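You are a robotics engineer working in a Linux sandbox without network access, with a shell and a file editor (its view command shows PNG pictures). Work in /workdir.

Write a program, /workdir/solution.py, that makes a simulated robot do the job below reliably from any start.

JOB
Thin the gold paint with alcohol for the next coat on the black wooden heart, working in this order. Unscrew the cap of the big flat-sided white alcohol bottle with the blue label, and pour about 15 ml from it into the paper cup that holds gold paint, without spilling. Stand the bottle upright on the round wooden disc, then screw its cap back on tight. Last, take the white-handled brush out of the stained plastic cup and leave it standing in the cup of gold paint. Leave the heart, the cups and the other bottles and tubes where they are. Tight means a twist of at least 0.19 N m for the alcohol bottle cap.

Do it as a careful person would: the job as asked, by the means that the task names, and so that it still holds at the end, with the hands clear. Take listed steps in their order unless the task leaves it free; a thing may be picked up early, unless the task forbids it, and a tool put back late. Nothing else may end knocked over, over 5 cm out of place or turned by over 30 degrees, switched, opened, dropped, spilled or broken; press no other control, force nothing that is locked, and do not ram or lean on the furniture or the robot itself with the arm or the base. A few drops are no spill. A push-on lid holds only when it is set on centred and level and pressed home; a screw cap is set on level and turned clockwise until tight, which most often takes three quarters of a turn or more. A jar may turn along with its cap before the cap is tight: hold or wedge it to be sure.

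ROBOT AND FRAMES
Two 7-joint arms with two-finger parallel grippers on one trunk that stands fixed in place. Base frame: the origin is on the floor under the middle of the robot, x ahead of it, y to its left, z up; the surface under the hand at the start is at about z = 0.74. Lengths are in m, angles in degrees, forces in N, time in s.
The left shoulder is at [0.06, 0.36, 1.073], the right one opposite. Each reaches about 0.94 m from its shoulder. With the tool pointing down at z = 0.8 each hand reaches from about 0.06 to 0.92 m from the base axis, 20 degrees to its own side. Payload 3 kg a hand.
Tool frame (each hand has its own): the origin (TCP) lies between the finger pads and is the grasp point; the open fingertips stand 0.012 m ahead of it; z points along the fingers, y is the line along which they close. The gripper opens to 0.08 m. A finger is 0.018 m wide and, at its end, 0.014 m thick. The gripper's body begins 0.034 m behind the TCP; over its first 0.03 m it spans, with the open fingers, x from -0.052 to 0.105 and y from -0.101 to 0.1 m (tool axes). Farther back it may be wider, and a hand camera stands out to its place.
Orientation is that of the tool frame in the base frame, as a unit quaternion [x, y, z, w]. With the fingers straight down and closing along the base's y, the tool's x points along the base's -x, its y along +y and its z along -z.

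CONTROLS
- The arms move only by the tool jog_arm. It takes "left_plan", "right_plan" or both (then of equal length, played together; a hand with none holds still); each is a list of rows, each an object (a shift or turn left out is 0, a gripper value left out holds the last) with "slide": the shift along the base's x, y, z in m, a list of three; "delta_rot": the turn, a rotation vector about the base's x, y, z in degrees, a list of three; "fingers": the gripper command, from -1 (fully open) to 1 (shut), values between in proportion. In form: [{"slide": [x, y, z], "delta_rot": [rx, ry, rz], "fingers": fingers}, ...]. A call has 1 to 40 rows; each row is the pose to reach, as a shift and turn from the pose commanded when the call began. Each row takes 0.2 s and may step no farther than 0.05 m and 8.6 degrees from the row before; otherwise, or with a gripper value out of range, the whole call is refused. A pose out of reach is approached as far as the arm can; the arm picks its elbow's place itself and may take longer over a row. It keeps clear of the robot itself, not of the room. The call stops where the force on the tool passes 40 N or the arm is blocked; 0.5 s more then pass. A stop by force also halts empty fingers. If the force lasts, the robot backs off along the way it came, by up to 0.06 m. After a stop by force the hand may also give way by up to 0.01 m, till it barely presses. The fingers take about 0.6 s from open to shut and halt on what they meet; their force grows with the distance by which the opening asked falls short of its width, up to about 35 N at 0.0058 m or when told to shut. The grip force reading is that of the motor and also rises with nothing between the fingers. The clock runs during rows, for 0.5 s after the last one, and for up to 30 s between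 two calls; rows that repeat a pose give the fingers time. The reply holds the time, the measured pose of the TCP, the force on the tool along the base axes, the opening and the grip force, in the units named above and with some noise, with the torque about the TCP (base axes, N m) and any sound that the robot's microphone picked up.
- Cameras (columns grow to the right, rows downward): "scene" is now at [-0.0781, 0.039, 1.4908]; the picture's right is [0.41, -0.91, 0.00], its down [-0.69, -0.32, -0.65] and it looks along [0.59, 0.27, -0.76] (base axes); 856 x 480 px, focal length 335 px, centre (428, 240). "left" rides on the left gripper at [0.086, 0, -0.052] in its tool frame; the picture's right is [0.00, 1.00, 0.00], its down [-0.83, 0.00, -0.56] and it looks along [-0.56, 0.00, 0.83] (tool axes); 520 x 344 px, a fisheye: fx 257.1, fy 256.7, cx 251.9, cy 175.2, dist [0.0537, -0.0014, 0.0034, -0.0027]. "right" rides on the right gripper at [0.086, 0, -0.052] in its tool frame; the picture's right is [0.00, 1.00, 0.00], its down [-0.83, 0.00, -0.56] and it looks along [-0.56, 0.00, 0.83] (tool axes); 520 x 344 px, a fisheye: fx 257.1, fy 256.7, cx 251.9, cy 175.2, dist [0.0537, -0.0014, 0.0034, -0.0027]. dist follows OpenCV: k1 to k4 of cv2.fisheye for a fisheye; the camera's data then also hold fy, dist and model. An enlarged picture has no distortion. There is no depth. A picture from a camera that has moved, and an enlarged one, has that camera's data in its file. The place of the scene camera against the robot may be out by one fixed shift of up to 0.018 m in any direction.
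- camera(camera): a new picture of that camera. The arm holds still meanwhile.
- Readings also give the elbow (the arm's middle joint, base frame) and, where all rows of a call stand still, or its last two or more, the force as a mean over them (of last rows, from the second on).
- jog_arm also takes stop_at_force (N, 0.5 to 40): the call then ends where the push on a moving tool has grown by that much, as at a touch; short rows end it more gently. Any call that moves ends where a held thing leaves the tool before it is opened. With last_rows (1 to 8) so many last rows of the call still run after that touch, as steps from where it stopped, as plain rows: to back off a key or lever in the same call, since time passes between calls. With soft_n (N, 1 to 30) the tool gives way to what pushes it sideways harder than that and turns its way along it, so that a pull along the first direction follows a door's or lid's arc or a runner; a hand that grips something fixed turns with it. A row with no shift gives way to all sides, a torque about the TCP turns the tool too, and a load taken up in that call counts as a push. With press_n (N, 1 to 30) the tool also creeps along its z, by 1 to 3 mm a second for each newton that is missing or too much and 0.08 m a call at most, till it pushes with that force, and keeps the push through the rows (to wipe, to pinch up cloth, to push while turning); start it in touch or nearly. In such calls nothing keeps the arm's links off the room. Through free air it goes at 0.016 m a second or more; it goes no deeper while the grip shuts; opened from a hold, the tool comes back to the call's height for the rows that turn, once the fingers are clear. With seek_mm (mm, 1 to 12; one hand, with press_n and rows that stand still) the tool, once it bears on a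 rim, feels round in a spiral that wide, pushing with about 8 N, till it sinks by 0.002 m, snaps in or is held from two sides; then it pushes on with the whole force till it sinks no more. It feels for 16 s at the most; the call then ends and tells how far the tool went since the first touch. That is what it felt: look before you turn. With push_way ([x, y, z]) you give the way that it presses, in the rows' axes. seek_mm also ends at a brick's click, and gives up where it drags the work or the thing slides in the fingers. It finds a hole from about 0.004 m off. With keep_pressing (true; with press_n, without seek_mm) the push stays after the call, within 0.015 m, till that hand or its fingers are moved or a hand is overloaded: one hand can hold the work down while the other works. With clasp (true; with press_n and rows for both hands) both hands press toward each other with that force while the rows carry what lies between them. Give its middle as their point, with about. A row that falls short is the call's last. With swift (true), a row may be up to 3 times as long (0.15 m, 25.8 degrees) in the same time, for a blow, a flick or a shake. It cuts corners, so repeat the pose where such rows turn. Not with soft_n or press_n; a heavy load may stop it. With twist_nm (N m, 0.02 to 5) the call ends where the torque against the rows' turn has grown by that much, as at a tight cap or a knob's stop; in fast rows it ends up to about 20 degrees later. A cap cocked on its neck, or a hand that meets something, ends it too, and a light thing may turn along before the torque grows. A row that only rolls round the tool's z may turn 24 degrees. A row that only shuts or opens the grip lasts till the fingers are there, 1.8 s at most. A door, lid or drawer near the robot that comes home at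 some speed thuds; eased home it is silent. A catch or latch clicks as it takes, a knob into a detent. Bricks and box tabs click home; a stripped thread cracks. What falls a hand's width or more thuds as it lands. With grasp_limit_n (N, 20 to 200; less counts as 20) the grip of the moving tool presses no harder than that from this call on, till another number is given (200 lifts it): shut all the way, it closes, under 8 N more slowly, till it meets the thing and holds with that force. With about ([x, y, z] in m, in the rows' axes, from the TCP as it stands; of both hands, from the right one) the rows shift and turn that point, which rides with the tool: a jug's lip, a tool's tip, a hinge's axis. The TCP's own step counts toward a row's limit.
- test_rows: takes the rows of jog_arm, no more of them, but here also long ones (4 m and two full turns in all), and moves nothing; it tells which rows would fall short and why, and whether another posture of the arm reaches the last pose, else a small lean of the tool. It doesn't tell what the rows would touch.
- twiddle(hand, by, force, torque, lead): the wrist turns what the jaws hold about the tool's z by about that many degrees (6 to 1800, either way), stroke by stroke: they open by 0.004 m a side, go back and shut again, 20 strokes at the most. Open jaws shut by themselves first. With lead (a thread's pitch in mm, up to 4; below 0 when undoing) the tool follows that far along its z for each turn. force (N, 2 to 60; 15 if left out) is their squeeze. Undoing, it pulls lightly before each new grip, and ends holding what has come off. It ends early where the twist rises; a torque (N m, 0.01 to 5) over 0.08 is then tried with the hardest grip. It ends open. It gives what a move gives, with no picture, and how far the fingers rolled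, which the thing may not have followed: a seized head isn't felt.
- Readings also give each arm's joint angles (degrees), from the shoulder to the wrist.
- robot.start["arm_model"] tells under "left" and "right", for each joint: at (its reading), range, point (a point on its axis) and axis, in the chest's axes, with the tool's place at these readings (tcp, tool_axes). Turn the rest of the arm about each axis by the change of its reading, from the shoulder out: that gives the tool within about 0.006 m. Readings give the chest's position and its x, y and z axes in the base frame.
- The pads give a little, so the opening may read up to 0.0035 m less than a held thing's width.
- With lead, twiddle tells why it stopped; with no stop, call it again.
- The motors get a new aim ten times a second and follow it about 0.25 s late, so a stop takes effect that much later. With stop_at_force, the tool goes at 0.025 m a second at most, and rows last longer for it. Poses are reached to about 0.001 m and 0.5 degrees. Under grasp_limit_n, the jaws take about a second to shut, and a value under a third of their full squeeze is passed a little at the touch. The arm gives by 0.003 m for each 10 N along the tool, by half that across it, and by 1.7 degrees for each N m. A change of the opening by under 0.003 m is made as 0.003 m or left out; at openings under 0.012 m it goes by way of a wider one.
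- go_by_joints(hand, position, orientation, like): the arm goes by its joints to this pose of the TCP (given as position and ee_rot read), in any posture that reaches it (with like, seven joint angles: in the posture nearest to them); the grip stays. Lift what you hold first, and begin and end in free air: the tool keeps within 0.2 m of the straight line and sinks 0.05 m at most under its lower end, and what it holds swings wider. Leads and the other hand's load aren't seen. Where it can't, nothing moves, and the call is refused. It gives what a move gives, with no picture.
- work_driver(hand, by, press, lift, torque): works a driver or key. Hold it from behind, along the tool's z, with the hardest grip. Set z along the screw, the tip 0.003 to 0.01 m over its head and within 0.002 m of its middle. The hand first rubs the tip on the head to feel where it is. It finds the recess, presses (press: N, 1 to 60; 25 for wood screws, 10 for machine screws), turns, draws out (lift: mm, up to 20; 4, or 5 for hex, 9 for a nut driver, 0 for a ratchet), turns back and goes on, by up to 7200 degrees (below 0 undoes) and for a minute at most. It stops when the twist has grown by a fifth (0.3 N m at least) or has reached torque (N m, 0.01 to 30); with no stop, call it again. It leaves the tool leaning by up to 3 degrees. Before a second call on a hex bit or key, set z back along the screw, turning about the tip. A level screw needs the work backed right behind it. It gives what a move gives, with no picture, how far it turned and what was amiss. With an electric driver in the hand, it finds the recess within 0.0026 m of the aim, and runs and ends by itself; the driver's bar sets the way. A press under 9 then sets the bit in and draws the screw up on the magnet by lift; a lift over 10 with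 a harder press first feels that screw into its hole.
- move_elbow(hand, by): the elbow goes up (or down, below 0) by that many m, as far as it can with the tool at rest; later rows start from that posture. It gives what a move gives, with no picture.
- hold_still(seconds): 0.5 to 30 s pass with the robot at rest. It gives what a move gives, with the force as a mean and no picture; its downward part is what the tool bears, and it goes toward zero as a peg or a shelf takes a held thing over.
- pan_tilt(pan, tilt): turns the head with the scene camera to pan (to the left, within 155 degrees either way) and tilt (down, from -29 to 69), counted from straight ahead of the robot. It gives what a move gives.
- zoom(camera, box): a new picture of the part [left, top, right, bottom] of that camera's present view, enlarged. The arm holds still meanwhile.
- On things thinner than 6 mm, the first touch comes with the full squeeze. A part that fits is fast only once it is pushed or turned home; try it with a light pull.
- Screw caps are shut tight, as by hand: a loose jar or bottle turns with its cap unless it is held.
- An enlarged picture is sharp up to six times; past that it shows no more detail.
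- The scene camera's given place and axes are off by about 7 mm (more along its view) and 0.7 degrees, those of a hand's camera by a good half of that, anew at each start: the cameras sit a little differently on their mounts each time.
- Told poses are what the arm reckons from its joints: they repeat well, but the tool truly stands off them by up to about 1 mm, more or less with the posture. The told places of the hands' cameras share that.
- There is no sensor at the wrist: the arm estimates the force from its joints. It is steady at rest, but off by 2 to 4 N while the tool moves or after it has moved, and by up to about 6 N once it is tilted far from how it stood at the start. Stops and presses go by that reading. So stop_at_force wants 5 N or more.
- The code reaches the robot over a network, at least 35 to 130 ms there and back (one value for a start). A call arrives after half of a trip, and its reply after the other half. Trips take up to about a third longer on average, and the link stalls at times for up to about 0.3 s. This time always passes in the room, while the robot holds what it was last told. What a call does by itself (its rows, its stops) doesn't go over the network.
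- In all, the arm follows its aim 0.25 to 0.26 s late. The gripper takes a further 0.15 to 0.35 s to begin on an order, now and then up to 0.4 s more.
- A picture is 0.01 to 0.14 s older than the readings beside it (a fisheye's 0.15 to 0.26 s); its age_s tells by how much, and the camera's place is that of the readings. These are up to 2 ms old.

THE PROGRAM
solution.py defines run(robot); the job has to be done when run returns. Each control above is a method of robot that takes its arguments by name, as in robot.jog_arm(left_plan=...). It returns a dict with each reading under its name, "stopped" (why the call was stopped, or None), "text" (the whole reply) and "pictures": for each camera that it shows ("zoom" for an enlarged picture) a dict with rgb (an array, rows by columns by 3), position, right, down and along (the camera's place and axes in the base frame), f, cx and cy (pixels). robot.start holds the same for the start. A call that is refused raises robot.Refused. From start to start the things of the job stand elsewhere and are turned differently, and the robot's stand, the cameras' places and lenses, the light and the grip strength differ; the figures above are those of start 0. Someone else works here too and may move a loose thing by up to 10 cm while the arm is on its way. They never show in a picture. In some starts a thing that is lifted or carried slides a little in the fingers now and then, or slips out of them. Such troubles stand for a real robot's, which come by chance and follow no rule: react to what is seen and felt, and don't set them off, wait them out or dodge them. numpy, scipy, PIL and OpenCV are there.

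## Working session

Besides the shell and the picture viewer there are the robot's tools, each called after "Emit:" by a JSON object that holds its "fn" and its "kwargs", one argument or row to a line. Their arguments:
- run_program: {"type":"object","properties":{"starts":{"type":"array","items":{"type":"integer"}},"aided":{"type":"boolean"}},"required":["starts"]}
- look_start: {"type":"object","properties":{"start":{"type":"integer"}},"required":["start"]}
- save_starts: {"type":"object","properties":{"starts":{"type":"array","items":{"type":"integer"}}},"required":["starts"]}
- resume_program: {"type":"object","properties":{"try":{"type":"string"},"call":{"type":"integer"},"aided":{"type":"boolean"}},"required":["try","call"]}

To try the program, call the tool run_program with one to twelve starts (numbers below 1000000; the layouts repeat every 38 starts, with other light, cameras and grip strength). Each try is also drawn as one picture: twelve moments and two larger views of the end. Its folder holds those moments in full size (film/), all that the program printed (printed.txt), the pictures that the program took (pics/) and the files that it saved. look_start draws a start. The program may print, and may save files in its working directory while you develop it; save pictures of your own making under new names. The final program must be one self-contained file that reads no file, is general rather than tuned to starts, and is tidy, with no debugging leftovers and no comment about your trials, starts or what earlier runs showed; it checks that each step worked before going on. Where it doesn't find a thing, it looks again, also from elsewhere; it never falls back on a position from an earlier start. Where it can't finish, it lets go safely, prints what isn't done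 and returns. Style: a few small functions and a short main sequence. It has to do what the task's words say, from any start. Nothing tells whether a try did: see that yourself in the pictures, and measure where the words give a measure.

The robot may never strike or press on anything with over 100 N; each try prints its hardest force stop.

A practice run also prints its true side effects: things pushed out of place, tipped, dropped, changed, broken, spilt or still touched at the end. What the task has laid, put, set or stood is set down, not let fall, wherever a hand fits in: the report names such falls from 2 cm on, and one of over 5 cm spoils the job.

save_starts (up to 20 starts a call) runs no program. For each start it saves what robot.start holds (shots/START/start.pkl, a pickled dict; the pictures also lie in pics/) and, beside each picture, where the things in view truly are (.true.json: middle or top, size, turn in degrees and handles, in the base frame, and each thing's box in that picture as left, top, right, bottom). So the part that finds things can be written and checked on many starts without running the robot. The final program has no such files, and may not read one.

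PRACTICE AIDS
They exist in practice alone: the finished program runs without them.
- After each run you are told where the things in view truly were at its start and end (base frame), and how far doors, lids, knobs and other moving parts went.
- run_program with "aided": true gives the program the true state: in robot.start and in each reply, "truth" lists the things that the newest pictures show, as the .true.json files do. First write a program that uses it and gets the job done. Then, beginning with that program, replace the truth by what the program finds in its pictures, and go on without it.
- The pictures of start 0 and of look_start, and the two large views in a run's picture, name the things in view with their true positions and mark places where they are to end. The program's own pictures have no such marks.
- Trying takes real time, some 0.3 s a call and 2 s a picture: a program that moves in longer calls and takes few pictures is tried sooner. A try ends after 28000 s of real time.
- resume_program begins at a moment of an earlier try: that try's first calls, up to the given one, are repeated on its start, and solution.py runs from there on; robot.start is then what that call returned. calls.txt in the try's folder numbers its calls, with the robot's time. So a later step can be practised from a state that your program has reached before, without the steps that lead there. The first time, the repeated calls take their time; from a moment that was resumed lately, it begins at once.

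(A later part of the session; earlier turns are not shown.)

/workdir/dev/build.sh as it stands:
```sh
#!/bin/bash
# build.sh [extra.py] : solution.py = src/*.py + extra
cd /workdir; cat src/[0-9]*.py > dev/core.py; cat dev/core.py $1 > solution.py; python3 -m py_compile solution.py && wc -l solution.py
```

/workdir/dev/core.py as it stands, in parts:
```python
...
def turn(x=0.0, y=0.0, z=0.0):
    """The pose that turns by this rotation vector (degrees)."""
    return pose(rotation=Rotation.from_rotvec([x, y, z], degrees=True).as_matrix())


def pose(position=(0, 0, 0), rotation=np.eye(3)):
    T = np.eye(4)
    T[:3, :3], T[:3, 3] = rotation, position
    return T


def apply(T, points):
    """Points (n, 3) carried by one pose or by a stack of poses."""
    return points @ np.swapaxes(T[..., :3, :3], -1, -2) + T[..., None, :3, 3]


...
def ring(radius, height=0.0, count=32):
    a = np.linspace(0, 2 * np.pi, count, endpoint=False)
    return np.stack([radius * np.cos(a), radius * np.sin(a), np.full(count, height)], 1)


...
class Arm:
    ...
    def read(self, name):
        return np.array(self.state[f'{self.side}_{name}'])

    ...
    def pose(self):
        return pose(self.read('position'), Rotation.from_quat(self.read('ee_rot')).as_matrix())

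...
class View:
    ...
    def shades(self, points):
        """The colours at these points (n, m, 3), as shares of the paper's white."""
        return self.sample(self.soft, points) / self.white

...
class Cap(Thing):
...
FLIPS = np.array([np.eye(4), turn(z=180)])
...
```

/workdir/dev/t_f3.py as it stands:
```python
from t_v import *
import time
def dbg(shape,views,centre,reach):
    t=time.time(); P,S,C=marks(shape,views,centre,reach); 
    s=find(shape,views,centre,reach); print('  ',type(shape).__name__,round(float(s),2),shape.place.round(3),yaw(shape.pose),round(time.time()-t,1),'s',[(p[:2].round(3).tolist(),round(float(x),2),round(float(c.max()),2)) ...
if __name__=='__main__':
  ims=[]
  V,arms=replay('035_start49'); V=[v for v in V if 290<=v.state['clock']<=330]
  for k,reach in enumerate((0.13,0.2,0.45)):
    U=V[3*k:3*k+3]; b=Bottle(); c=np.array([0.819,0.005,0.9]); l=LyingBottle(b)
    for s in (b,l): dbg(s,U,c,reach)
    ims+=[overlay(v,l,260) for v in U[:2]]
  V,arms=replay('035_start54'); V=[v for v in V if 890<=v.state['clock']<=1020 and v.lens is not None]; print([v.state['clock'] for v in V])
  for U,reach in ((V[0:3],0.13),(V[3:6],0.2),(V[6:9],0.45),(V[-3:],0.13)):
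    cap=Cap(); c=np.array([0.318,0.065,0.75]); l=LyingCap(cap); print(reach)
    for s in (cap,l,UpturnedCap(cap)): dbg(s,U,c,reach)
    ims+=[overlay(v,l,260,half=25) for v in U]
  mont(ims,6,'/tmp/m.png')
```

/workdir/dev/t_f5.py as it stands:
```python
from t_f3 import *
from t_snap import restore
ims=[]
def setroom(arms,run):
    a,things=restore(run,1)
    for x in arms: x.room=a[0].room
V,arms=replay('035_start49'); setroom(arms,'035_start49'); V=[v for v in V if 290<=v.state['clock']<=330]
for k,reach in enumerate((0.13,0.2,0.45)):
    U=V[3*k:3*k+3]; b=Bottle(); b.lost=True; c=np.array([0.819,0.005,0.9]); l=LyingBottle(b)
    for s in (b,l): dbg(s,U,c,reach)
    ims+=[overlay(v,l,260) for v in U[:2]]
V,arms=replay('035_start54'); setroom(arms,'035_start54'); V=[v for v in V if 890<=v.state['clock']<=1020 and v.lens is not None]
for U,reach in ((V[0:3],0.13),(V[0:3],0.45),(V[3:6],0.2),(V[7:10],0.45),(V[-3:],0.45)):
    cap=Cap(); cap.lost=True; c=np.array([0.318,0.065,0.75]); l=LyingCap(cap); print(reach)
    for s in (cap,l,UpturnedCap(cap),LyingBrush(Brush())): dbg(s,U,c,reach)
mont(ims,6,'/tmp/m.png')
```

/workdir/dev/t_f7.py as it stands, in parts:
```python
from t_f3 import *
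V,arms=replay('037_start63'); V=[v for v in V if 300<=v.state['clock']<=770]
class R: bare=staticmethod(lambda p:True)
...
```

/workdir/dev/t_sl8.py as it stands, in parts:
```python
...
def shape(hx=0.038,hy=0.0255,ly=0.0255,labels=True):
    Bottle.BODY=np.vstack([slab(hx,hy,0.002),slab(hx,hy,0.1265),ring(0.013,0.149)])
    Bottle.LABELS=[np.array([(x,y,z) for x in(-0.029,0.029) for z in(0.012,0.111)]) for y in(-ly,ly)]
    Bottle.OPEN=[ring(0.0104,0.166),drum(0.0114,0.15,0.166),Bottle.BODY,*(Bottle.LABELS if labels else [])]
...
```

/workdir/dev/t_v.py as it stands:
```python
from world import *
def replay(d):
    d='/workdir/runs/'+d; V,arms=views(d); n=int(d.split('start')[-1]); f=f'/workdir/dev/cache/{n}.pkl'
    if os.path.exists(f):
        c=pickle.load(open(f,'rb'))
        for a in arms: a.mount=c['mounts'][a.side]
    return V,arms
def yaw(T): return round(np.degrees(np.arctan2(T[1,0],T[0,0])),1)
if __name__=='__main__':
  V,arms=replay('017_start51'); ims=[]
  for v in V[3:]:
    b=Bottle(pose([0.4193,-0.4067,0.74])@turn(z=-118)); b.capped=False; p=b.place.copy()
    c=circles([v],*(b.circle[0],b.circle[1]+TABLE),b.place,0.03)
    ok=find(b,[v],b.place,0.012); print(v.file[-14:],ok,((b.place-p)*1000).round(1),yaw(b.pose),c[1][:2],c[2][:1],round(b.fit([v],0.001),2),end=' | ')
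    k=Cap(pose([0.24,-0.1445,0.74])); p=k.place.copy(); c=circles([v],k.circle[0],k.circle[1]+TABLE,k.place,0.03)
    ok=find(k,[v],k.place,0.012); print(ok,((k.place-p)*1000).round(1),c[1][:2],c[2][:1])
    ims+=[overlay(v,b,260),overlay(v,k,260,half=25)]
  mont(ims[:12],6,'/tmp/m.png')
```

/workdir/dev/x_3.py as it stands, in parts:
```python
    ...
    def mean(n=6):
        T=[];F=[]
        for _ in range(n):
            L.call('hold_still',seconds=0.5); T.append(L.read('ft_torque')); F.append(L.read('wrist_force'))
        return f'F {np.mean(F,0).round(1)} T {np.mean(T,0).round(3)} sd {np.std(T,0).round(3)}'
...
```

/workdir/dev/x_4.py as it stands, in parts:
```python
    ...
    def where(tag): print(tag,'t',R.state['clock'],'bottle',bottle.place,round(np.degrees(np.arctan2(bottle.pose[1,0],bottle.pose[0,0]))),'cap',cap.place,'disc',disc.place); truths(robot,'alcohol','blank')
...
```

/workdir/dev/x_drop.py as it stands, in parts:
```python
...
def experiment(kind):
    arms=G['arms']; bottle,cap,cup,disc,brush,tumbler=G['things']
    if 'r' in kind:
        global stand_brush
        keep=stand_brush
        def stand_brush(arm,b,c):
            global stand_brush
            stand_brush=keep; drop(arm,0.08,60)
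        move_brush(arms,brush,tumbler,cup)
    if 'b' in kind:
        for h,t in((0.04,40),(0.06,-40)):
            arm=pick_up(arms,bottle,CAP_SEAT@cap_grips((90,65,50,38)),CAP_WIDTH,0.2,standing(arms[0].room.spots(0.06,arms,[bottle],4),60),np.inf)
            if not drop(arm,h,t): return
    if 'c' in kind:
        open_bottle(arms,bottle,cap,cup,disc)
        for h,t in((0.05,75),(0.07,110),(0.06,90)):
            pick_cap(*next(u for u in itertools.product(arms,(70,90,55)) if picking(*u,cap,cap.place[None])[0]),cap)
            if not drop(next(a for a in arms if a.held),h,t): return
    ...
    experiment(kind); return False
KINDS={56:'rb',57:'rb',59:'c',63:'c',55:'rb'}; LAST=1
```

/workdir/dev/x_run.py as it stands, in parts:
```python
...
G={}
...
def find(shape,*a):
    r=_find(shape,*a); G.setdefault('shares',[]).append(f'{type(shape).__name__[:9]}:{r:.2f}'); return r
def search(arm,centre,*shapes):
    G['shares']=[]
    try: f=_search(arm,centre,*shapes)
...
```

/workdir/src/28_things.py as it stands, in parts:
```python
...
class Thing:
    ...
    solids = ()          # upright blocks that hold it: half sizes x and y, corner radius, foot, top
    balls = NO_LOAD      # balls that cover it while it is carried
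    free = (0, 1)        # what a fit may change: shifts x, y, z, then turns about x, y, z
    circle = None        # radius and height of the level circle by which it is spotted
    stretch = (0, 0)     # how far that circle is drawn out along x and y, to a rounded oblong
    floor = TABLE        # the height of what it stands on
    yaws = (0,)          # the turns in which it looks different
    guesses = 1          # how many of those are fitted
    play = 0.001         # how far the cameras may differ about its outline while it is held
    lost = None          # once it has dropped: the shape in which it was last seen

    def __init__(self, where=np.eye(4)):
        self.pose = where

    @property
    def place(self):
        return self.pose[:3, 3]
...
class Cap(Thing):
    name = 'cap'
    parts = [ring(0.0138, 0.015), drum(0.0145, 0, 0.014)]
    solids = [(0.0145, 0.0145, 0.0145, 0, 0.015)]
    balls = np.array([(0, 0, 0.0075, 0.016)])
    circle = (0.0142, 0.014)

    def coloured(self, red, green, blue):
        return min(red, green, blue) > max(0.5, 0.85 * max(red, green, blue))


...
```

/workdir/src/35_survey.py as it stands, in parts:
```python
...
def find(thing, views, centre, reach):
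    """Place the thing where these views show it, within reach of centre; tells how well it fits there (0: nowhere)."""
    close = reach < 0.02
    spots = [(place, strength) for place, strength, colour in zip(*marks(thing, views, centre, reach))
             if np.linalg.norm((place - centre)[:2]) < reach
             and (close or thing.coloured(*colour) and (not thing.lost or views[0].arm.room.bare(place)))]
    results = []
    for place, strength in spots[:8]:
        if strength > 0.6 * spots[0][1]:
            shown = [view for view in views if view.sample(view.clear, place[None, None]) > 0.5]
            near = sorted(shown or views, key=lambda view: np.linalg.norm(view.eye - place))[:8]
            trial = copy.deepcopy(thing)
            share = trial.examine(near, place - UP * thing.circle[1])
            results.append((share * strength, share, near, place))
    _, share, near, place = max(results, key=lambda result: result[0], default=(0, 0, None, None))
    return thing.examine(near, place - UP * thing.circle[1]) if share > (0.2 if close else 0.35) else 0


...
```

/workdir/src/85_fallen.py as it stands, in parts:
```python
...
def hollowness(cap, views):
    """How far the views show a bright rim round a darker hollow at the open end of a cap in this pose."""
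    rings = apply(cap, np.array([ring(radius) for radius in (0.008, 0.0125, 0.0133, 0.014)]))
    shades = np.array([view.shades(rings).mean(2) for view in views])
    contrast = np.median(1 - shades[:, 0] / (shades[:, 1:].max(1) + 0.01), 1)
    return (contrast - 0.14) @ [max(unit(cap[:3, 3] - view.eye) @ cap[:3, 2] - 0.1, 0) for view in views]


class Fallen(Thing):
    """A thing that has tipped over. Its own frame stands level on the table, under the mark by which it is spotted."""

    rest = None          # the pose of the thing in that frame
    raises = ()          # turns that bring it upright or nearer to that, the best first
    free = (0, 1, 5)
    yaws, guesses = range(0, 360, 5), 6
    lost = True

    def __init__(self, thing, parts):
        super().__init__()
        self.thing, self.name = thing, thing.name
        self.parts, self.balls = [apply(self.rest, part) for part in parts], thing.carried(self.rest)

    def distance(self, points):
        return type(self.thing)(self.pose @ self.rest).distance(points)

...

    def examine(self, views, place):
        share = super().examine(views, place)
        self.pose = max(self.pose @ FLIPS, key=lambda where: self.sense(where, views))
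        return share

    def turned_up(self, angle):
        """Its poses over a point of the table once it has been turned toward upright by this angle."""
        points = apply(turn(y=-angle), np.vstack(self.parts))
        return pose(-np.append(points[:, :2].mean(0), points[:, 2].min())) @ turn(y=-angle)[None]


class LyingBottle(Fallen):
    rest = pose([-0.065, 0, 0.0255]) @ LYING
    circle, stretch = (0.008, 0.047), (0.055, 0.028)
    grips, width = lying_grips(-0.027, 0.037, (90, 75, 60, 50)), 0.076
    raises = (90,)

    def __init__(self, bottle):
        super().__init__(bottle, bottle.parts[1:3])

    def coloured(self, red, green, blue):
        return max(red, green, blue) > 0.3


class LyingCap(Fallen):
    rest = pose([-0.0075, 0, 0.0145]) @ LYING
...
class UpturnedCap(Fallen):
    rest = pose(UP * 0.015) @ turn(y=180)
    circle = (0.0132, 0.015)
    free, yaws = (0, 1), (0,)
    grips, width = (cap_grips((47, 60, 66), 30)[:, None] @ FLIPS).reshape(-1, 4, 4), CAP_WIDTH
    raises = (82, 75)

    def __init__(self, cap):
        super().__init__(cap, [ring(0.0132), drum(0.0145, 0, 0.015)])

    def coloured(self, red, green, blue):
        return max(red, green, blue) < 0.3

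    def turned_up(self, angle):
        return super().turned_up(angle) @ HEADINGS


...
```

```bash
cd /workdir; cat > /tmp/e.py <<'E'
import sys; sys.path.insert(0,'/tmp'); from sub import *
cut('85_fallen.py','    def examine(self, views, place):\n        share = super().examine(views, place)\n        self.pose = max','    def turned_up','''    def examine(self, views, place):
        share, ends = super().examine(views, place), self.pose @ FLIPS
        self.way = self.way + sum(self.sense(where, views) * where[:3, 0] for where in ends)
        self.pose = ends[int(self.way @ ends[0, :3, 0] < 0)]
        return share

''')
sub('85_fallen.py',"    raises = ()  ","    way = 0              # where all its shades so far say that it points\n    raises = ()  ")
sub('85_fallen.py','''        return max(red, green, blue) > 0.3

    def sense(self, where, views):
        return hollowness''','''        return max(red, green, blue) > 0.8

    def sense(self, where, views):
        return hollowness''')
sub('85_fallen.py','''        return max(red, green, blue) < 0.3

''','''        return max(red, green, blue) < 0.85

    def examine(self, views, place):
        return super().examine(views, place) * (hollowness(self.pose @ self.rest, views) > 0)

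''')
E
python3 /tmp/e.py; dev/build.sh; /tmp/py t_f5.py | cut -c1-250;  /tmp/py t_f7.py | grep -v "^305 \[\[" | cut -c1-200 | tail -15
cat > dev/t_f8.py <<'E'
from t_f3 import *
V,arms=replay('037_start63'); v=[v for v in V if round(v.state['clock'])==376]
l=LyingCap(Cap()); l.examine(v,np.array([0.508,-0.472,0.74])); T=l.pose@l.rest
for r in np.arange(0.010,0.016,0.0004): print(round(r,4),np.median(v[1].shades(apply(T,ring(r))[None]).mean(2)).round(2),end='; ')
E
/tmp/py t_f8.py
```

```text
2003 solution.py
   Bottle 0.0 [0. 0. 0.] 0.0 1.0 s [([0.761, 0.105], 0.24, 0.65), ([0.843, 0.003], 0.2, 0.75), ([0.869, 0.029], 0.2, 0.75), ([0.863, -0.041], 0.18, 0.87)]
   LyingBottle 0.54 [ 0.934 -0.032  0.74 ] -45.2 1.9 s [([0.933, -0.035], 0.59, 0.99), ([0.919, -0.021], 0.51, 0.92), ([0.891, -0.083], 0.24, 0.77), ([0.877, -0.081], 0.23, 0.73)]
   Bottle 0.0 [0. 0. 0.] 0.0 1.0 s [([0.861, 0.089], 0.25, 0.63), ([0.903, -0.065], 0.24, 0.94), ([0.673, -0.003], 0.23, 0.68), ([0.735, 0.095], 0.23, 0.96)]
   LyingBottle 0.6 [ 0.934 -0.031  0.74 ] -45.2 1.9 s [([0.933, -0.033], 0.56, 1.0), ([0.919, -0.019], 0.48, 0.95), ([0.751, -0.117], 0.28, 0.71), ([0.961, -0.061], 0.28, 0.99)]
   Bottle 0.0 [0. 0. 0.] 0.0 1.3 s [([0.633, -0.063], 0.32, 0.77), ([0.543, 0.075], 0.26, 0.72), ([0.649, -0.029], 0.24, 0.82), ([0.739, 0.169], 0.24, 0.89)]
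   LyingBottle 0.57 [ 0.934 -0.032  0.74 ] -46.2 4.4 s [([0.933, -0.033], 0.54, 1.04), ([0.921, -0.019], 0.45, 1.0), ([0.725, -0.251], 0.26, 0.33), ([0.963, -0.061], 0.24, 1.03)]
0.13
   Cap 0.39 [ 0.342 -0.012  0.74 ] 0.0 0.2 s [([0.342, -0.011], 0.29, 0.83)]
   LyingCap 0.54 [ 0.339 -0.011  0.74 ] -75.1 1.1 s [([0.336, -0.007], 0.29, 1.0), ([0.202, 0.009], 0.19, 0.97), ([0.202, 0.095], 0.18, 0.95), ([0.356, 0.005], 0.18, 0.82)]
   UpturnedCap 0.0 [0. 0. 0.] 0.0 0.1 s [([0.348, -0.023], 0.28, 0.72), ([0.342, -0.011], 0.24, 0.85)]
   LyingBrush 0.0 [0. 0. 0.] 0.0 0.3 s []
0.45
   Cap 0.39 [ 0.342 -0.012  0.74 ] 0.0 0.8 s [([0.342, -0.011], 0.29, 0.83), ([0.556, -0.129], 0.27, 0.73), ([0.582, -0.059], 0.26, 0.87), ([0.394, -0.155], 0.25, 0.78)]
   LyingCap 0.54 [ 0.339 -0.011  0.74 ] -75.1 4.0 s [([0.066, -0.277], 0.34, 0.82), ([0.424, -0.143], 0.33, 0.8), ([0.032, -0.281], 0.3, 0.86), ([0.336, -0.007], 0.29, 1.0)]
   UpturnedCap 0.4 [ 0.394 -0.154  0.74 ] 0.0 0.7 s [([0.498, 0.051], 0.37, 0.73), ([0.066, -0.275], 0.3, 0.79), ([0.614, 0.145], 0.29, 0.21), ([0.554, -0.127], 0.28, 0.72)]
   LyingBrush 0.39 [0.759 0.138 0.74 ] 0.5 3.0 s [([0.182, -0.165], 0.43, 0.34), ([0.182, -0.091], 0.43, 0.34), ([0.182, -0.065], 0.43, 0.34), ([0.182, -0.123], 0.43, 0.38)]
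0.2
   Cap 0.0 [0. 0. 0.] 0.0 0.3 s [([0.348, -0.003], 0.38, 0.67), ([0.34, -0.015], 0.32, 0.82), ([0.386, -0.121], 0.24, 0.56), ([0.34, 0.013], 0.23, 0.66)]
   LyingCap 0.81 [ 0.342 -0.009  0.74 ] -65.5 1.7 s [([0.342, -0.009], 0.37, 0.82), ([0.506, 0.045], 0.31, 0.87), ([0.376, 0.019], 0.27, 1.04), ([0.33, -0.043], 0.27, 0.84)]
   UpturnedCap 0.44 [ 0.385 -0.117  0.74 ] 0.0 0.3 s [([0.348, -0.003], 0.35, 0.67), ([0.34, -0.013], 0.33, 0.82), ([0.338, 0.011], 0.25, 0.65), ([0.386, -0.119], 0.24, 0.55)]
   LyingBrush 0.0 [0. 0. 0.] 0.0 0.5 s [([0.17, -0.059], 0.3, 0.06), ([0.17, -0.001], 0.3, 0.06), ([0.168, 0.065], 0.29, 0.05), ([0.16, 0.055], 0.28, 0.15)]
0.45
   Cap 0.0 [0. 0. 0.] 0.0 0.8 s [([0.576, -0.117], 0.43, 0.64), ([0.352, -0.001], 0.29, 0.71), ([0.706, 0.091], 0.26, 0.76), ([0.548, -0.085], 0.22, 0.66)]
   LyingCap 0.62 [ 0.379 -0.243  0.74 ] 159.2 3.8 s [([0.378, -0.239], 0.26, 0.84), ([0.412, -0.173], 0.25, 0.85), ([0.374, -0.255], 0.25, 0.92), ([0.484, 0.051], 0.25, 0.82)]
   UpturnedCap 0.37 [ 0.401 -0.101  0.74 ] 0.0 0.7 s [([0.574, -0.117], 0.42, 0.64), ([0.528, -0.129], 0.33, 0.35), ([0.586, 0.063], 0.33, 0.5), ([0.624, 0.161], 0.31, 0.64)]
   LyingBrush 0.0 [0. 0. 0.] 0.0 2.2 s [([0.182, -0.135], 0.42, 0.36), ([0.506, 0.267], 0.42, 0.09), ([0.428, 0.267], 0.41, 0.11), ([0.466, 0.269], 0.4, 0.1)]
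0.45
   Cap 0.0 [0. 0. 0.] 0.0 0.8 s [([0.566, 0.071], 0.3, 0.55), ([0.584, 0.043], 0.27, 1.03), ([0.568, 0.041], 0.25, 0.92), ([0.544, -0.093], 0.25, 0.56)]
   LyingCap 0.66 [ 0.307 -0.015  0.74 ] -87.4 3.8 s [([0.58, 0.045], 0.31, 1.11), ([0.42, -0.171], 0.3, 0.93), ([0.202, 0.245], 0.27, 0.83), ([0.426, -0.155], 0.27, 0.89)]
   UpturnedCap 0.0 [0. 0. 0.] 0.0 0.4 s [([0.622, -0.093], 0.48, 0.59), ([0.502, 0.047], 0.35, 0.77), ([0.562, -0.163], 0.32, 0.29), ([0.606, 0.149], 0.29, 0.12)]
   LyingBrush 0.48 [0.64  0.063 0.74 ] -151.4 2.1 s [([0.178, -0.191], 0.39, 0.05), ([0.166, -0.009], 0.36, 0.1), ([0.166, 0.003], 0.36, 0.1), ([0.178, -0.083], 0.35, 0.05)]
765 [0.018 0.033 0.172]    LyingCap 0.8 [ 0.508 -0.472  0.74 ] 42.1 0.4 s [([0.506, -0.473], 0.47, 1.09)]
305   LyingCap 0.66 [ 0.508 -0.471  0.74 ] 40.5 1.7 s [([0.506, -0.473], 0.35, 1.03), ([0.542, -0.559], 0.31, 0.95), ([0.452, -0.539], 0.27, 0.83), ([0.528, -0.451], 0.27, 0.96)]
335   LyingCap 0.67 [ 0.508 -0.472  0.74 ] 41.5 1.6 s [([0.544, -0.567], 0.39, 0.93), ([0.454, -0.553], 0.34, 0.8), ([0.51, -0.471], 0.34, 1.0), ([0.528, -0.459], 0.24, 0.93)]
459   LyingCap 0.0 [0. 0. 0.] 0.0 1.4 s [([0.542, -0.567], 0.35, 0.92), ([0.528, -0.457], 0.25, 0.93), ([0.504, -0.479], 0.25, 0.9), ([0.514, -0.469], 0.22, 0.9)]
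476   LyingCap 0.69 [ 0.508 -0.472  0.74 ] 40.7 1.1 s [([0.542, -0.569], 0.42, 0.91), ([0.51, -0.471], 0.37, 1.09), ([0.528, -0.457], 0.25, 0.96), ([0.56, -0.575], 0.25, 0.99)]
       Cap 0.35 [ 0.5067 -0.4739  0.74  ]
492   LyingCap 0.69 [ 0.508 -0.472  0.74 ] -138.2 1.7 s [([0.54, -0.565], 0.43, 0.92), ([0.448, -0.549], 0.36, 0.83), ([0.51, -0.471], 0.31, 1.08), ([0.52, -0.551], 0.3, 0.98)]
       Cap 0.38 [ 0.5067 -0.4743  0.74  ]
521   LyingCap 0.0 [0. 0. 0.] 0.0 1.4 s [([0.452, -0.549], 0.33, 0.84), ([0.542, -0.571], 0.3, 0.89), ([0.504, -0.477], 0.27, 0.94), ([0.526, -0.457], 0.22, 0.89)]
       Cap 0.36 [ 0.5085 -0.4729  0.74  ]
569   LyingCap 0.0 [0. 0. 0.] 0.0 1.9 s [([0.504, -0.477], 0.31, 0.93), ([0.542, -0.573], 0.29, 0.9), ([0.452, -0.551], 0.27, 0.86), ([0.528, -0.455], 0.23, 0.93)]
664   LyingCap 0.0 [0. 0. 0.] 0.0 1.7 s [([0.542, -0.571], 0.3, 0.92), ([0.504, -0.477], 0.29, 0.93), ([0.452, -0.549], 0.28, 0.85), ([0.528, -0.453], 0.24, 0.91)]
727   LyingCap 0.0 [0. 0. 0.] 0.0 1.7 s [([0.454, -0.545], 0.33, 0.82), ([0.544, -0.561], 0.33, 0.95), ([0.528, -0.453], 0.29, 0.91), ([0.504, -0.475], 0.29, 1.03)]
744   LyingCap 0.71 [ 0.508 -0.472  0.74 ] 41.7 1.6 s [([0.542, -0.573], 0.39, 0.9), ([0.452, -0.551], 0.34, 0.83), ([0.51, -0.473], 0.32, 1.09), ([0.526, -0.457], 0.24, 0.96)]
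       Cap 0.36 [ 0.5082 -0.472   0.74  ]
0.01 0.85; 0.0104 0.93; 0.0108 0.97; 0.0112 0.98; 0.0116 1.0; 0.012 0.96; 0.0124 0.96; 0.0128 0.97; 0.0132 0.98; 0.0136 0.97; 0.014 1.0; 0.0144 0.99; 0.0148 0.99; 0.0152 1.0; 0.0156 1.01; 
```

```bash
cd /workdir; cat > dev/t_f8.py <<'E'
from t_f3 import *
V,arms=replay('037_start63')
for t in (376,402):
  v=[v for v in V if round(v.state['clock'])==t]
  l=LyingCap(Cap()); l.pose=turn(z=41); l.examine(v,np.array([0.508,-0.472,0.74])); T=l.pose@l.rest; print(yaw(l.pose))
  for r in np.arange(0.010,0.016,0.0004): print(round(r,4),np.median(v[1].shades(apply(T,ring(r))[None]).mean(2)).round(2),end='; ')
  print()
E
/tmp/py t_f8.py
```

```text
21.4
0.01 0.8; 0.0104 0.82; 0.0108 0.84; 0.0112 0.84; 0.0116 0.84; 0.012 0.84; 0.0124 0.82; 0.0128 0.83; 0.0132 0.83; 0.0136 0.83; 0.014 0.8; 0.0144 0.72; 0.0148 0.75; 0.0152 0.76; 0.0156 0.8; 
41.3
0.01 0.58; 0.0104 0.58; 0.0108 0.57; 0.0112 0.59; 0.0116 0.7; 0.012 0.87; 0.0124 0.95; 0.0128 0.99; 0.0132 0.99; 0.0136 0.99; 0.014 0.95; 0.0144 0.88; 0.0148 0.83; 0.0152 0.83; 0.0156 0.84; 
```

```bash
cd /workdir; cat > /tmp/e.py <<'E'
import sys; sys.path.insert(0,'/tmp'); from sub import *
sub('85_fallen.py',"    circle = (0.0132, 0.015)\n","    circle = (0.0122, 0.015)\n")
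sub('85_fallen.py',"[ring(0.0132), drum","[ring(0.0117), drum")
sub('28_things.py',"    play = 0.001 ","    least = 0.35         # the share of its outline that has to show for it to count as found\n    play = 0.001 ")
sub('28_things.py',"    circle = (0.0142, 0.014)\n","    circle = (0.0142, 0.014)\n    least = 0.45\n")
sub('85_fallen.py',"    lost = True\n","    least = 0.5\n    lost = True\n")
sub('85_fallen.py',"    raises = (90,)\n","    raises, least = (90,), 0.35\n")
sub('35_survey.py',"share > (0.2 if close else 0.35)","share > thing.least - 0.15 * close")
E
python3 /tmp/e.py
python3 - <<'E'
p='/workdir/dev/x_run.py'; s=open(p).read()
s=s.replace("""G.setdefault('shares',[]).append(f'{type(shape).__name__[:9]}:{r:.2f}'); return r""","""G.setdefault('shares',[]).append(f'{type(shape).__name__[:9]}:{r:.2f}')
    if a[-1]<0.02 and r<shape.least+0.1: print('close',G['shares'][-1],end=' ')
    return r""")
open(p,'w').write(s)
p='/workdir/dev/x_drop.py'; s=open(p).read()
s=s.replace("""G.setdefault('shares',[]).append(f'{type(shape).__name__[:9]}:{r:.2f}'); return r""","""G.setdefault('shares',[]).append(f'{type(shape).__name__[:9]}:{r:.2f}')
    if a[-1]<0.02 and r<shape.least+0.1: print('close',G['shares'][-1],end=' ')
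    return r""")
s=s.replace("for h,t in((0.05,75),(0.07,110),(0.06,90)):","for h,t in((0.045,75),(0.04,100)):").replace("KINDS={56:'rb',57:'rb',59:'c',63:'c',55:'rb'}","KINDS={56:'c',57:'c',62:'c',63:'c'}")
open(p,'w').write(s)
E
dev/build.sh dev/x_drop.py
```

```text
2151 solution.py
```

Emit:
{"fn": "run_program", "kwargs": {
  "starts": [56,57,62,63],
  "aided": true
}}

```text
start 56: the program crashed; ended at 293 s after 135 calls; force stops 0; side effects: alcohol bottle/cap is still touched; picture: runs/038_start56/film.png
truly, at the start (base frame, m): alcohol bottle middle [0.955, 0.228, 0.823], turned 30.0 degrees; gold paint cup middle [0.726, 0.116, 0.768], turned -70.0 degrees; round blank middle [0.427, 0.229, 0.743], turned -108.0 degrees; art brush middle [0.822, 0.233, 0.814], turned 179.0 degrees; gold paint flip lid middle [0.532, -0.054, 0.836], turned to -0.0 degrees (shut 0.0, open 150.0); gold paint cap middle [0.532, -0.054, 0.824], turned -1.0 degrees; pearl paint flip lid middle [0.557, 0.002, 0.836], turned to -0.0 degrees (shut 0.0, open 150.0); pearl paint cap middle [0.557, 0.002, 0.824], turned -5.0 degrees; gold paint bottle middle [0.532, -0.054, 0.784], turned -1.0 degrees; portion cup middle [0.691, -0.199, 0.766], turned 157.0 degrees; pearl paint bottle middle [0.557, 0.002, 0.784], turned -5.0 degrees; portion cup middle [0.694, -0.07, 0.766], turned 161.0 degrees; painted heart middle [0.747, -0.157, 0.795], turned -90.0 degrees; texture paste tube middle [0.68, 0.289, 0.837], turned 169.0 degrees; red paint tube middle [0.623, 0.26, 0.83], turned 173.0 degrees; portion cup middle [0.805, -0.062, 0.766], turned 152.0 degrees
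truly, at the end (base frame, m): alcohol bottle middle [0.535, -0.208, 0.823], turned -80.0 degrees; gold paint cup middle [0.726, 0.116, 0.768], turned -70.0 degrees; round blank middle [0.427, 0.229, 0.743], turned -108.0 degrees; art brush middle [0.822, 0.233, 0.814], turned 179.0 degrees; alcohol bottle cap middle [0.366, -0.151, 0.807], turned 108.0 degrees; gold paint cap middle [0.532, -0.054, 0.824], turned -1.0 degrees; gold paint flip lid middle [0.532, -0.054, 0.836], turned to -0.0 degrees (shut 0.0, open 150.0); gold paint bottle middle [0.532, -0.054, 0.784], turned -1.0 degrees; pearl paint cap middle [0.557, 0.002, 0.824], turned -5.0 degrees; pearl paint flip lid middle [0.557, 0.002, 0.836], turned to -0.0 degrees (shut 0.0, open 150.0); pearl paint bottle middle [0.557, 0.002, 0.784], turned -5.0 degrees; portion cup middle [0.691, -0.199, 0.766], turned 157.0 degrees; portion cup middle [0.694, -0.07, 0.766], turned 161.0 degrees; red stir stick middle [0.577, 0.146, 0.791], turned -20.0 degrees; red paint cup middle [0.585, 0.161, 0.768], turned -6.0 degrees; craft brush middle [0.449, -0.527, 0.744], turned -180.0 degrees
truly, parts that move: gold paint flip lid turns from 0 (shut) to 150 (open) degrees: -0 at the start, -0 to -0 on the way, -0 at the end; pearl paint flip lid turns from 0 (shut) to 150 (open) degrees: -0 at the start, -0 to -0 on the way, -0 at the end; box lid turns from 0 (shut) to 170 (open) degrees: -0 at the start, -0 to -0 on the way, -0 at the end
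Traceback (most recent call last):
  File "solution.py", line 2109, in run
    _run(robot)
    ~~~~^^^^^^^
  File "solution.py", line 2003, in run
    if not attempt(step, arms, things):
           ~~~~~~~^^^^^^^^^^^^^^^^^^^^
  File "solution.py", line 2150, in attempt
    experiment(kind); return False
    ~~~~~~~~~~^^^^^^
  File "solution.py", line 2144, in experiment
    if not drop(next(a for a in arms if a.held),h,t): return
           ~~~~^^^^^^^^^^^^^^^^^^^^^^^^^^^^^^^^^^^^^
  File "solution.py", line 2117, in drop
    sc,ways=arm.postures(tools,seeds=4); i=arm.travel(sc+RNG.uniform(0,1,len(sc)),ways); arm.move(*tools[i])
                                           ~~~~~~~~~~^^^^^^^^^^^^^^^^^^^^^^^^^^^^^^^^^^
  File "solution.py", line 341, in travel
    raise Trouble(f'the {self.side} arm finds no clear way')
<run_path>.Trouble: the right arm finds no clear way

start 57: the program crashed; ended at 278 s after 127 calls; force stops 0; side effects: alcohol bottle/cap is still touched; picture: runs/038_start57/film.png
truly, at the start (base frame, m): alcohol bottle middle [0.872, 0.204, 0.823], turned 90.0 degrees; gold paint cup middle [0.512, 0.179, 0.768], turned 50.0 degrees; round blank middle [0.255, -0.141, 0.743], turned -92.0 degrees; art brush middle [0.822, 0.133, 0.814], turned 179.0 degrees; pearl paint flip lid middle [0.557, -0.098, 0.836], turned to -0.0 degrees (shut 0.0, open 150.0); gold paint flip lid middle [0.532, -0.154, 0.836], turned to -0.0 degrees (shut 0.0, open 150.0); tote lid middle [0.525, 0.645, 0.886], turned -90.0 degrees; pearl paint cap middle [0.557, -0.098, 0.824], turned -5.0 degrees; gold paint cap middle [0.532, -0.154, 0.824], turned -1.0 degrees; texture paste tube middle [0.68, 0.189, 0.837], turned 169.0 degrees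; red paint tube middle [0.623, 0.16, 0.83], turned 173.0 degrees; pearl paint bottle middle [0.557, -0.098, 0.784], turned -5.0 degrees; gold paint bottle middle [0.532, -0.154, 0.784], turned -1.0 degrees; red stir stick middle [0.577, 0.046, 0.791], turned -20.0 degrees; portion cup middle [0.694, -0.171, 0.766], turned 161.0 degrees; tube cap middle [0.68, 0.189, 0.754], turned 169.0 degrees
truly, at the end (base frame, m): alcohol bottle middle [0.418, -0.21, 0.823], turned 121.0 degrees; gold paint cup middle [0.512, 0.179, 0.768], turned 50.0 degrees; round blank middle [0.255, -0.141, 0.743], turned -92.0 degrees; art brush middle [0.822, 0.133, 0.814], turned 179.0 degrees; alcohol bottle cap middle [0.42, -0.066, 0.808], turned -69.0 degrees; pearl paint cap middle [0.557, -0.098, 0.824], turned -5.0 degrees; pearl paint flip lid middle [0.557, -0.098, 0.836], turned to -0.0 degrees (shut 0.0, open 150.0); gold paint cap middle [0.532, -0.154, 0.824], turned -1.0 degrees; gold paint flip lid middle [0.532, -0.154, 0.836], turned to -0.0 degrees (shut 0.0, open 150.0); pearl paint bottle middle [0.557, -0.098, 0.784], turned -5.0 degrees; gold paint bottle middle [0.532, -0.154, 0.784], turned -1.0 degrees; red stir stick middle [0.577, 0.046, 0.791], turned -20.0 degrees; red paint cup middle [0.585, 0.061, 0.768], turned -6.0 degrees; portion cup middle [0.694, -0.171, 0.766], turned 161.0 degrees; red paint tube middle [0.623, 0.16, 0.83], turned 173.0 degrees; tube cap middle [0.623, 0.16, 0.751], turned 173.0 degrees
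truly, parts that move: pearl paint flip lid turns from 0 (shut) to 150 (open) degrees: -0 at the start, -0 to -0 on the way, -0 at the end; gold paint flip lid turns from 0 (shut) to 150 (open) degrees: -0 at the start, -0 to -0 on the way, -0 at the end; box lid turns from 0 (shut) to 170 (open) degrees: -0 at the start, -0 to -0 on the way, -0 at the end
Traceback (most recent call last):
  File "solution.py", line 2109, in run
    _run(robot)
    ~~~~^^^^^^^
  File "solution.py", line 2003, in run
    if not attempt(step, arms, things):
           ~~~~~~~^^^^^^^^^^^^^^^^^^^^
  File "solution.py", line 2150, in attempt
    experiment(kind); return False
    ~~~~~~~~~~^^^^^^
  File "solution.py", line 2144, in experiment
    if not drop(next(a for a in arms if a.held),h,t): return
           ~~~~^^^^^^^^^^^^^^^^^^^^^^^^^^^^^^^^^^^^^
  File "solution.py", line 2117, in drop
    sc,ways=arm.postures(tools,seeds=4); i=arm.travel(sc+RNG.uniform(0,1,len(sc)),ways); arm.move(*tools[i])
                                           ~~~~~~~~~~^^^^^^^^^^^^^^^^^^^^^^^^^^^^^^^^^^
  File "solution.py", line 341, in travel
    raise Trouble(f'the {self.side} arm finds no clear way')
<run_path>.Trouble: the right arm finds no clear way

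start 62: the program crashed; ended at 287 s after 129 calls; force stops 0; side effects: alcohol bottle/cap is still touched; picture: runs/038_start62/film.png
truly, at the start (base frame, m): alcohol bottle middle [0.946, 0.244, 0.823], turned -96.0 degrees; gold paint cup middle [0.759, 0.086, 0.768], turned -107.0 degrees; round blank middle [0.41, -0.055, 0.743], turned -148.0 degrees; art brush middle [0.822, 0.233, 0.814], turned 179.0 degrees; texture paste tube middle [0.68, 0.289, 0.837], turned 169.0 degrees; red paint tube middle [0.624, 0.26, 0.83], turned 173.0 degrees; gold paint flip lid middle [0.532, -0.054, 0.836], turned to -0.0 degrees (shut 0.0, open 150.0); gold paint cap middle [0.532, -0.054, 0.824], turned -1.0 degrees; painted heart middle [0.747, -0.157, 0.795], turned -90.0 degrees; pearl paint flip lid middle [0.557, 0.002, 0.836], turned to -0.0 degrees (shut 0.0, open 150.0); portion cup middle [0.691, -0.199, 0.766], turned 157.0 degrees; pearl paint cap middle [0.557, 0.002, 0.824], turned -5.0 degrees; portion cup middle [0.694, -0.071, 0.766], turned 161.0 degrees; tube cap middle [0.68, 0.289, 0.754], turned 169.0 degrees; tube cap middle [0.624, 0.26, 0.751], turned 173.0 degrees; silver stir stick middle [0.732, 0.204, 0.791], turned 87.0 degrees
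truly, at the end (base frame, m): alcohol bottle middle [0.456, -0.21, 0.823], turned -39.0 degrees; gold paint cup middle [0.759, 0.086, 0.768], turned -107.0 degrees; round blank middle [0.41, -0.055, 0.743], turned -148.0 degrees; art brush middle [0.822, 0.233, 0.814], turned 179.0 degrees; alcohol bottle cap middle [0.414, 0.27, 0.807], turned -72.0 degrees; red stir stick middle [0.577, 0.146, 0.791], turned -20.0 degrees; red paint cup middle [0.586, 0.161, 0.768], turned -6.0 degrees; red paint tube middle [0.624, 0.26, 0.83], turned 173.0 degrees; tube cap middle [0.624, 0.26, 0.751], turned 173.0 degrees; texture paste tube middle [0.68, 0.289, 0.837], turned 169.0 degrees; tube cap middle [0.68, 0.289, 0.754], turned 169.0 degrees; pearl paint cap middle [0.557, 0.002, 0.824], turned -5.0 degrees; pearl paint flip lid middle [0.557, 0.002, 0.836], turned to -0.0 degrees (shut 0.0, open 150.0); pearl paint bottle middle [0.557, 0.002, 0.784], turned -5.0 degrees; silver paint cup middle [0.714, 0.205, 0.768], turned -14.0 degrees; silver stir stick middle [0.732, 0.204, 0.791], turned 87.0 degrees
truly, parts that move: gold paint flip lid turns from 0 (shut) to 150 (open) degrees: -0 at the start, -0 to -0 on the way, -0 at the end; pearl paint flip lid turns from 0 (shut) to 150 (open) degrees: -0 at the start, -0 to -0 on the way, -0 at the end; box lid turns from 0 (shut) to 170 (open) degrees: -0 at the start, -0 to -0 on the way, -0 at the end
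Traceback (most recent call last):
  File "solution.py", line 2109, in run
    _run(robot)
    ~~~~^^^^^^^
  File "solution.py", line 2003, in run
    if not attempt(step, arms, things):
           ~~~~~~~^^^^^^^^^^^^^^^^^^^^
  File "solution.py", line 2150, in attempt
    experiment(kind); return False
    ~~~~~~~~~~^^^^^^
  File "solution.py", line 2144, in experiment
    if not drop(next(a for a in arms if a.held),h,t): return
           ~~~~^^^^^^^^^^^^^^^^^^^^^^^^^^^^^^^^^^^^^
  File "solution.py", line 2117, in drop
    sc,ways=arm.postures(tools,seeds=4); i=arm.travel(sc+RNG.uniform(0,1,len(sc)),ways); arm.move(*tools[i])
                                           ~~~~~~~~~~^^^^^^^^^^^^^^^^^^^^^^^^^^^^^^^^^^
  File "solution.py", line 341, in travel
    raise Trouble(f'the {self.side} arm finds no clear way')
<run_path>.Trouble: the right arm finds no clear way

start 63: the program crashed; ended at 281 s after 123 calls; force stops 1, the hardest at 40 N; side effects: alcohol bottle/cap is still touched; picture: runs/038_start63/film.png
truly, at the start (base frame, m): alcohol bottle middle [0.929, 0.196, 0.823], turned -148.0 degrees; gold paint cup middle [0.705, -0.001, 0.768], turned -115.0 degrees; round blank middle [0.231, 0.115, 0.743], turned 162.0 degrees; art brush middle [0.822, 0.133, 0.814], turned 179.0 degrees; gold paint flip lid middle [0.532, -0.154, 0.836], turned to -0.0 degrees (shut 0.0, open 150.0); pearl paint flip lid middle [0.557, -0.098, 0.836], turned to -0.0 degrees (shut 0.0, open 150.0); gold paint cap middle [0.532, -0.154, 0.824], turned -1.0 degrees; pearl paint cap middle [0.557, -0.098, 0.824], turned -5.0 degrees; gold paint bottle middle [0.532, -0.154, 0.784], turned -1.0 degrees; pearl paint bottle middle [0.557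, -0.098, 0.784], turned -5.0 degrees; portion cup middle [0.694, -0.171, 0.766], turned 161.0 degrees; red stir stick middle [0.577, 0.046, 0.791], turned -20.0 degrees; red paint tube middle [0.623, 0.16, 0.83], turned 173.0 degrees; painted heart middle [0.747, -0.257, 0.795], turned -90.0 degrees; texture paste tube middle [0.68, 0.189, 0.837], turned 169.0 degrees; portion cup middle [0.691, -0.299, 0.766], turned 157.0 degrees
truly, at the end (base frame, m): alcohol bottle middle [0.389, -0.066, 0.823], turned -121.0 degrees; gold paint cup middle [0.705, -0.001, 0.768], turned -115.0 degrees; round blank middle [0.231, 0.115, 0.743], turned 162.0 degrees; art brush middle [0.822, 0.133, 0.814], turned 179.0 degrees; alcohol bottle cap middle [0.425, 0.121, 0.807], turned 78.0 degrees; red stir stick middle [0.577, 0.046, 0.791], turned -20.0 degrees; red paint cup middle [0.585, 0.061, 0.768], turned -6.0 degrees; red paint tube middle [0.623, 0.16, 0.83], turned 173.0 degrees; tube cap middle [0.623, 0.16, 0.751], turned 173.0 degrees; pearl paint cap middle [0.557, -0.098, 0.824], turned -5.0 degrees; pearl paint flip lid middle [0.557, -0.098, 0.836], turned to -0.0 degrees (shut 0.0, open 150.0); pearl paint bottle middle [0.557, -0.098, 0.784], turned -5.0 degrees; texture paste tube middle [0.68, 0.189, 0.837], turned 169.0 degrees; tube cap middle [0.68, 0.189, 0.754], turned 169.0 degrees; silver paint cup middle [0.714, 0.105, 0.768], turned -14.0 degrees; gold paint cap middle [0.532, -0.154, 0.824], turned -1.0 degrees
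truly, parts that move: gold paint flip lid turns from 0 (shut) to 150 (open) degrees: -0 at the start, -0 to -0 on the way, -0 at the end; pearl paint flip lid turns from 0 (shut) to 150 (open) degrees: -0 at the start, -0 to -0 on the way, -0 at the end; box lid turns from 0 (shut) to 170 (open) degrees: -0 at the start, -0 to -0 on the way, -0 at the end
  stopped: jog_arm stopped in row 8 (right hand): the force on the tool passed its limit at 40 N (the readings are from after the stop); the commanded pose is now the me
Traceback (most recent call last):
  File "solution.py", line 2109, in run
    _run(robot)
    ~~~~^^^^^^^
  File "solution.py", line 2003, in run
    if not attempt(step, arms, things):
           ~~~~~~~^^^^^^^^^^^^^^^^^^^^
  File "solution.py", line 2150, in attempt
    experiment(kind); return False
    ~~~~~~~~~~^^^^^^
  File "solution.py", line 2144, in experiment
    if not drop(next(a for a in arms if a.held),h,t): return
           ~~~~^^^^^^^^^^^^^^^^^^^^^^^^^^^^^^^^^^^^^
  File "solution.py", line 2117, in drop
    sc,ways=arm.postures(tools,seeds=4); i=arm.travel(sc+RNG.uniform(0,1,len(sc)),ways); arm.move(*tools[i])
                                           ~~~~~~~~~~^^^^^^^^^^^^^^^^^^^^^^^^^^^^^^^^^^
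  File "solution.py", line 341, in travel
    raise Trouble(f'the {self.side} arm finds no clear way')
<run_path>.Trouble: the right arm finds no clear way
```

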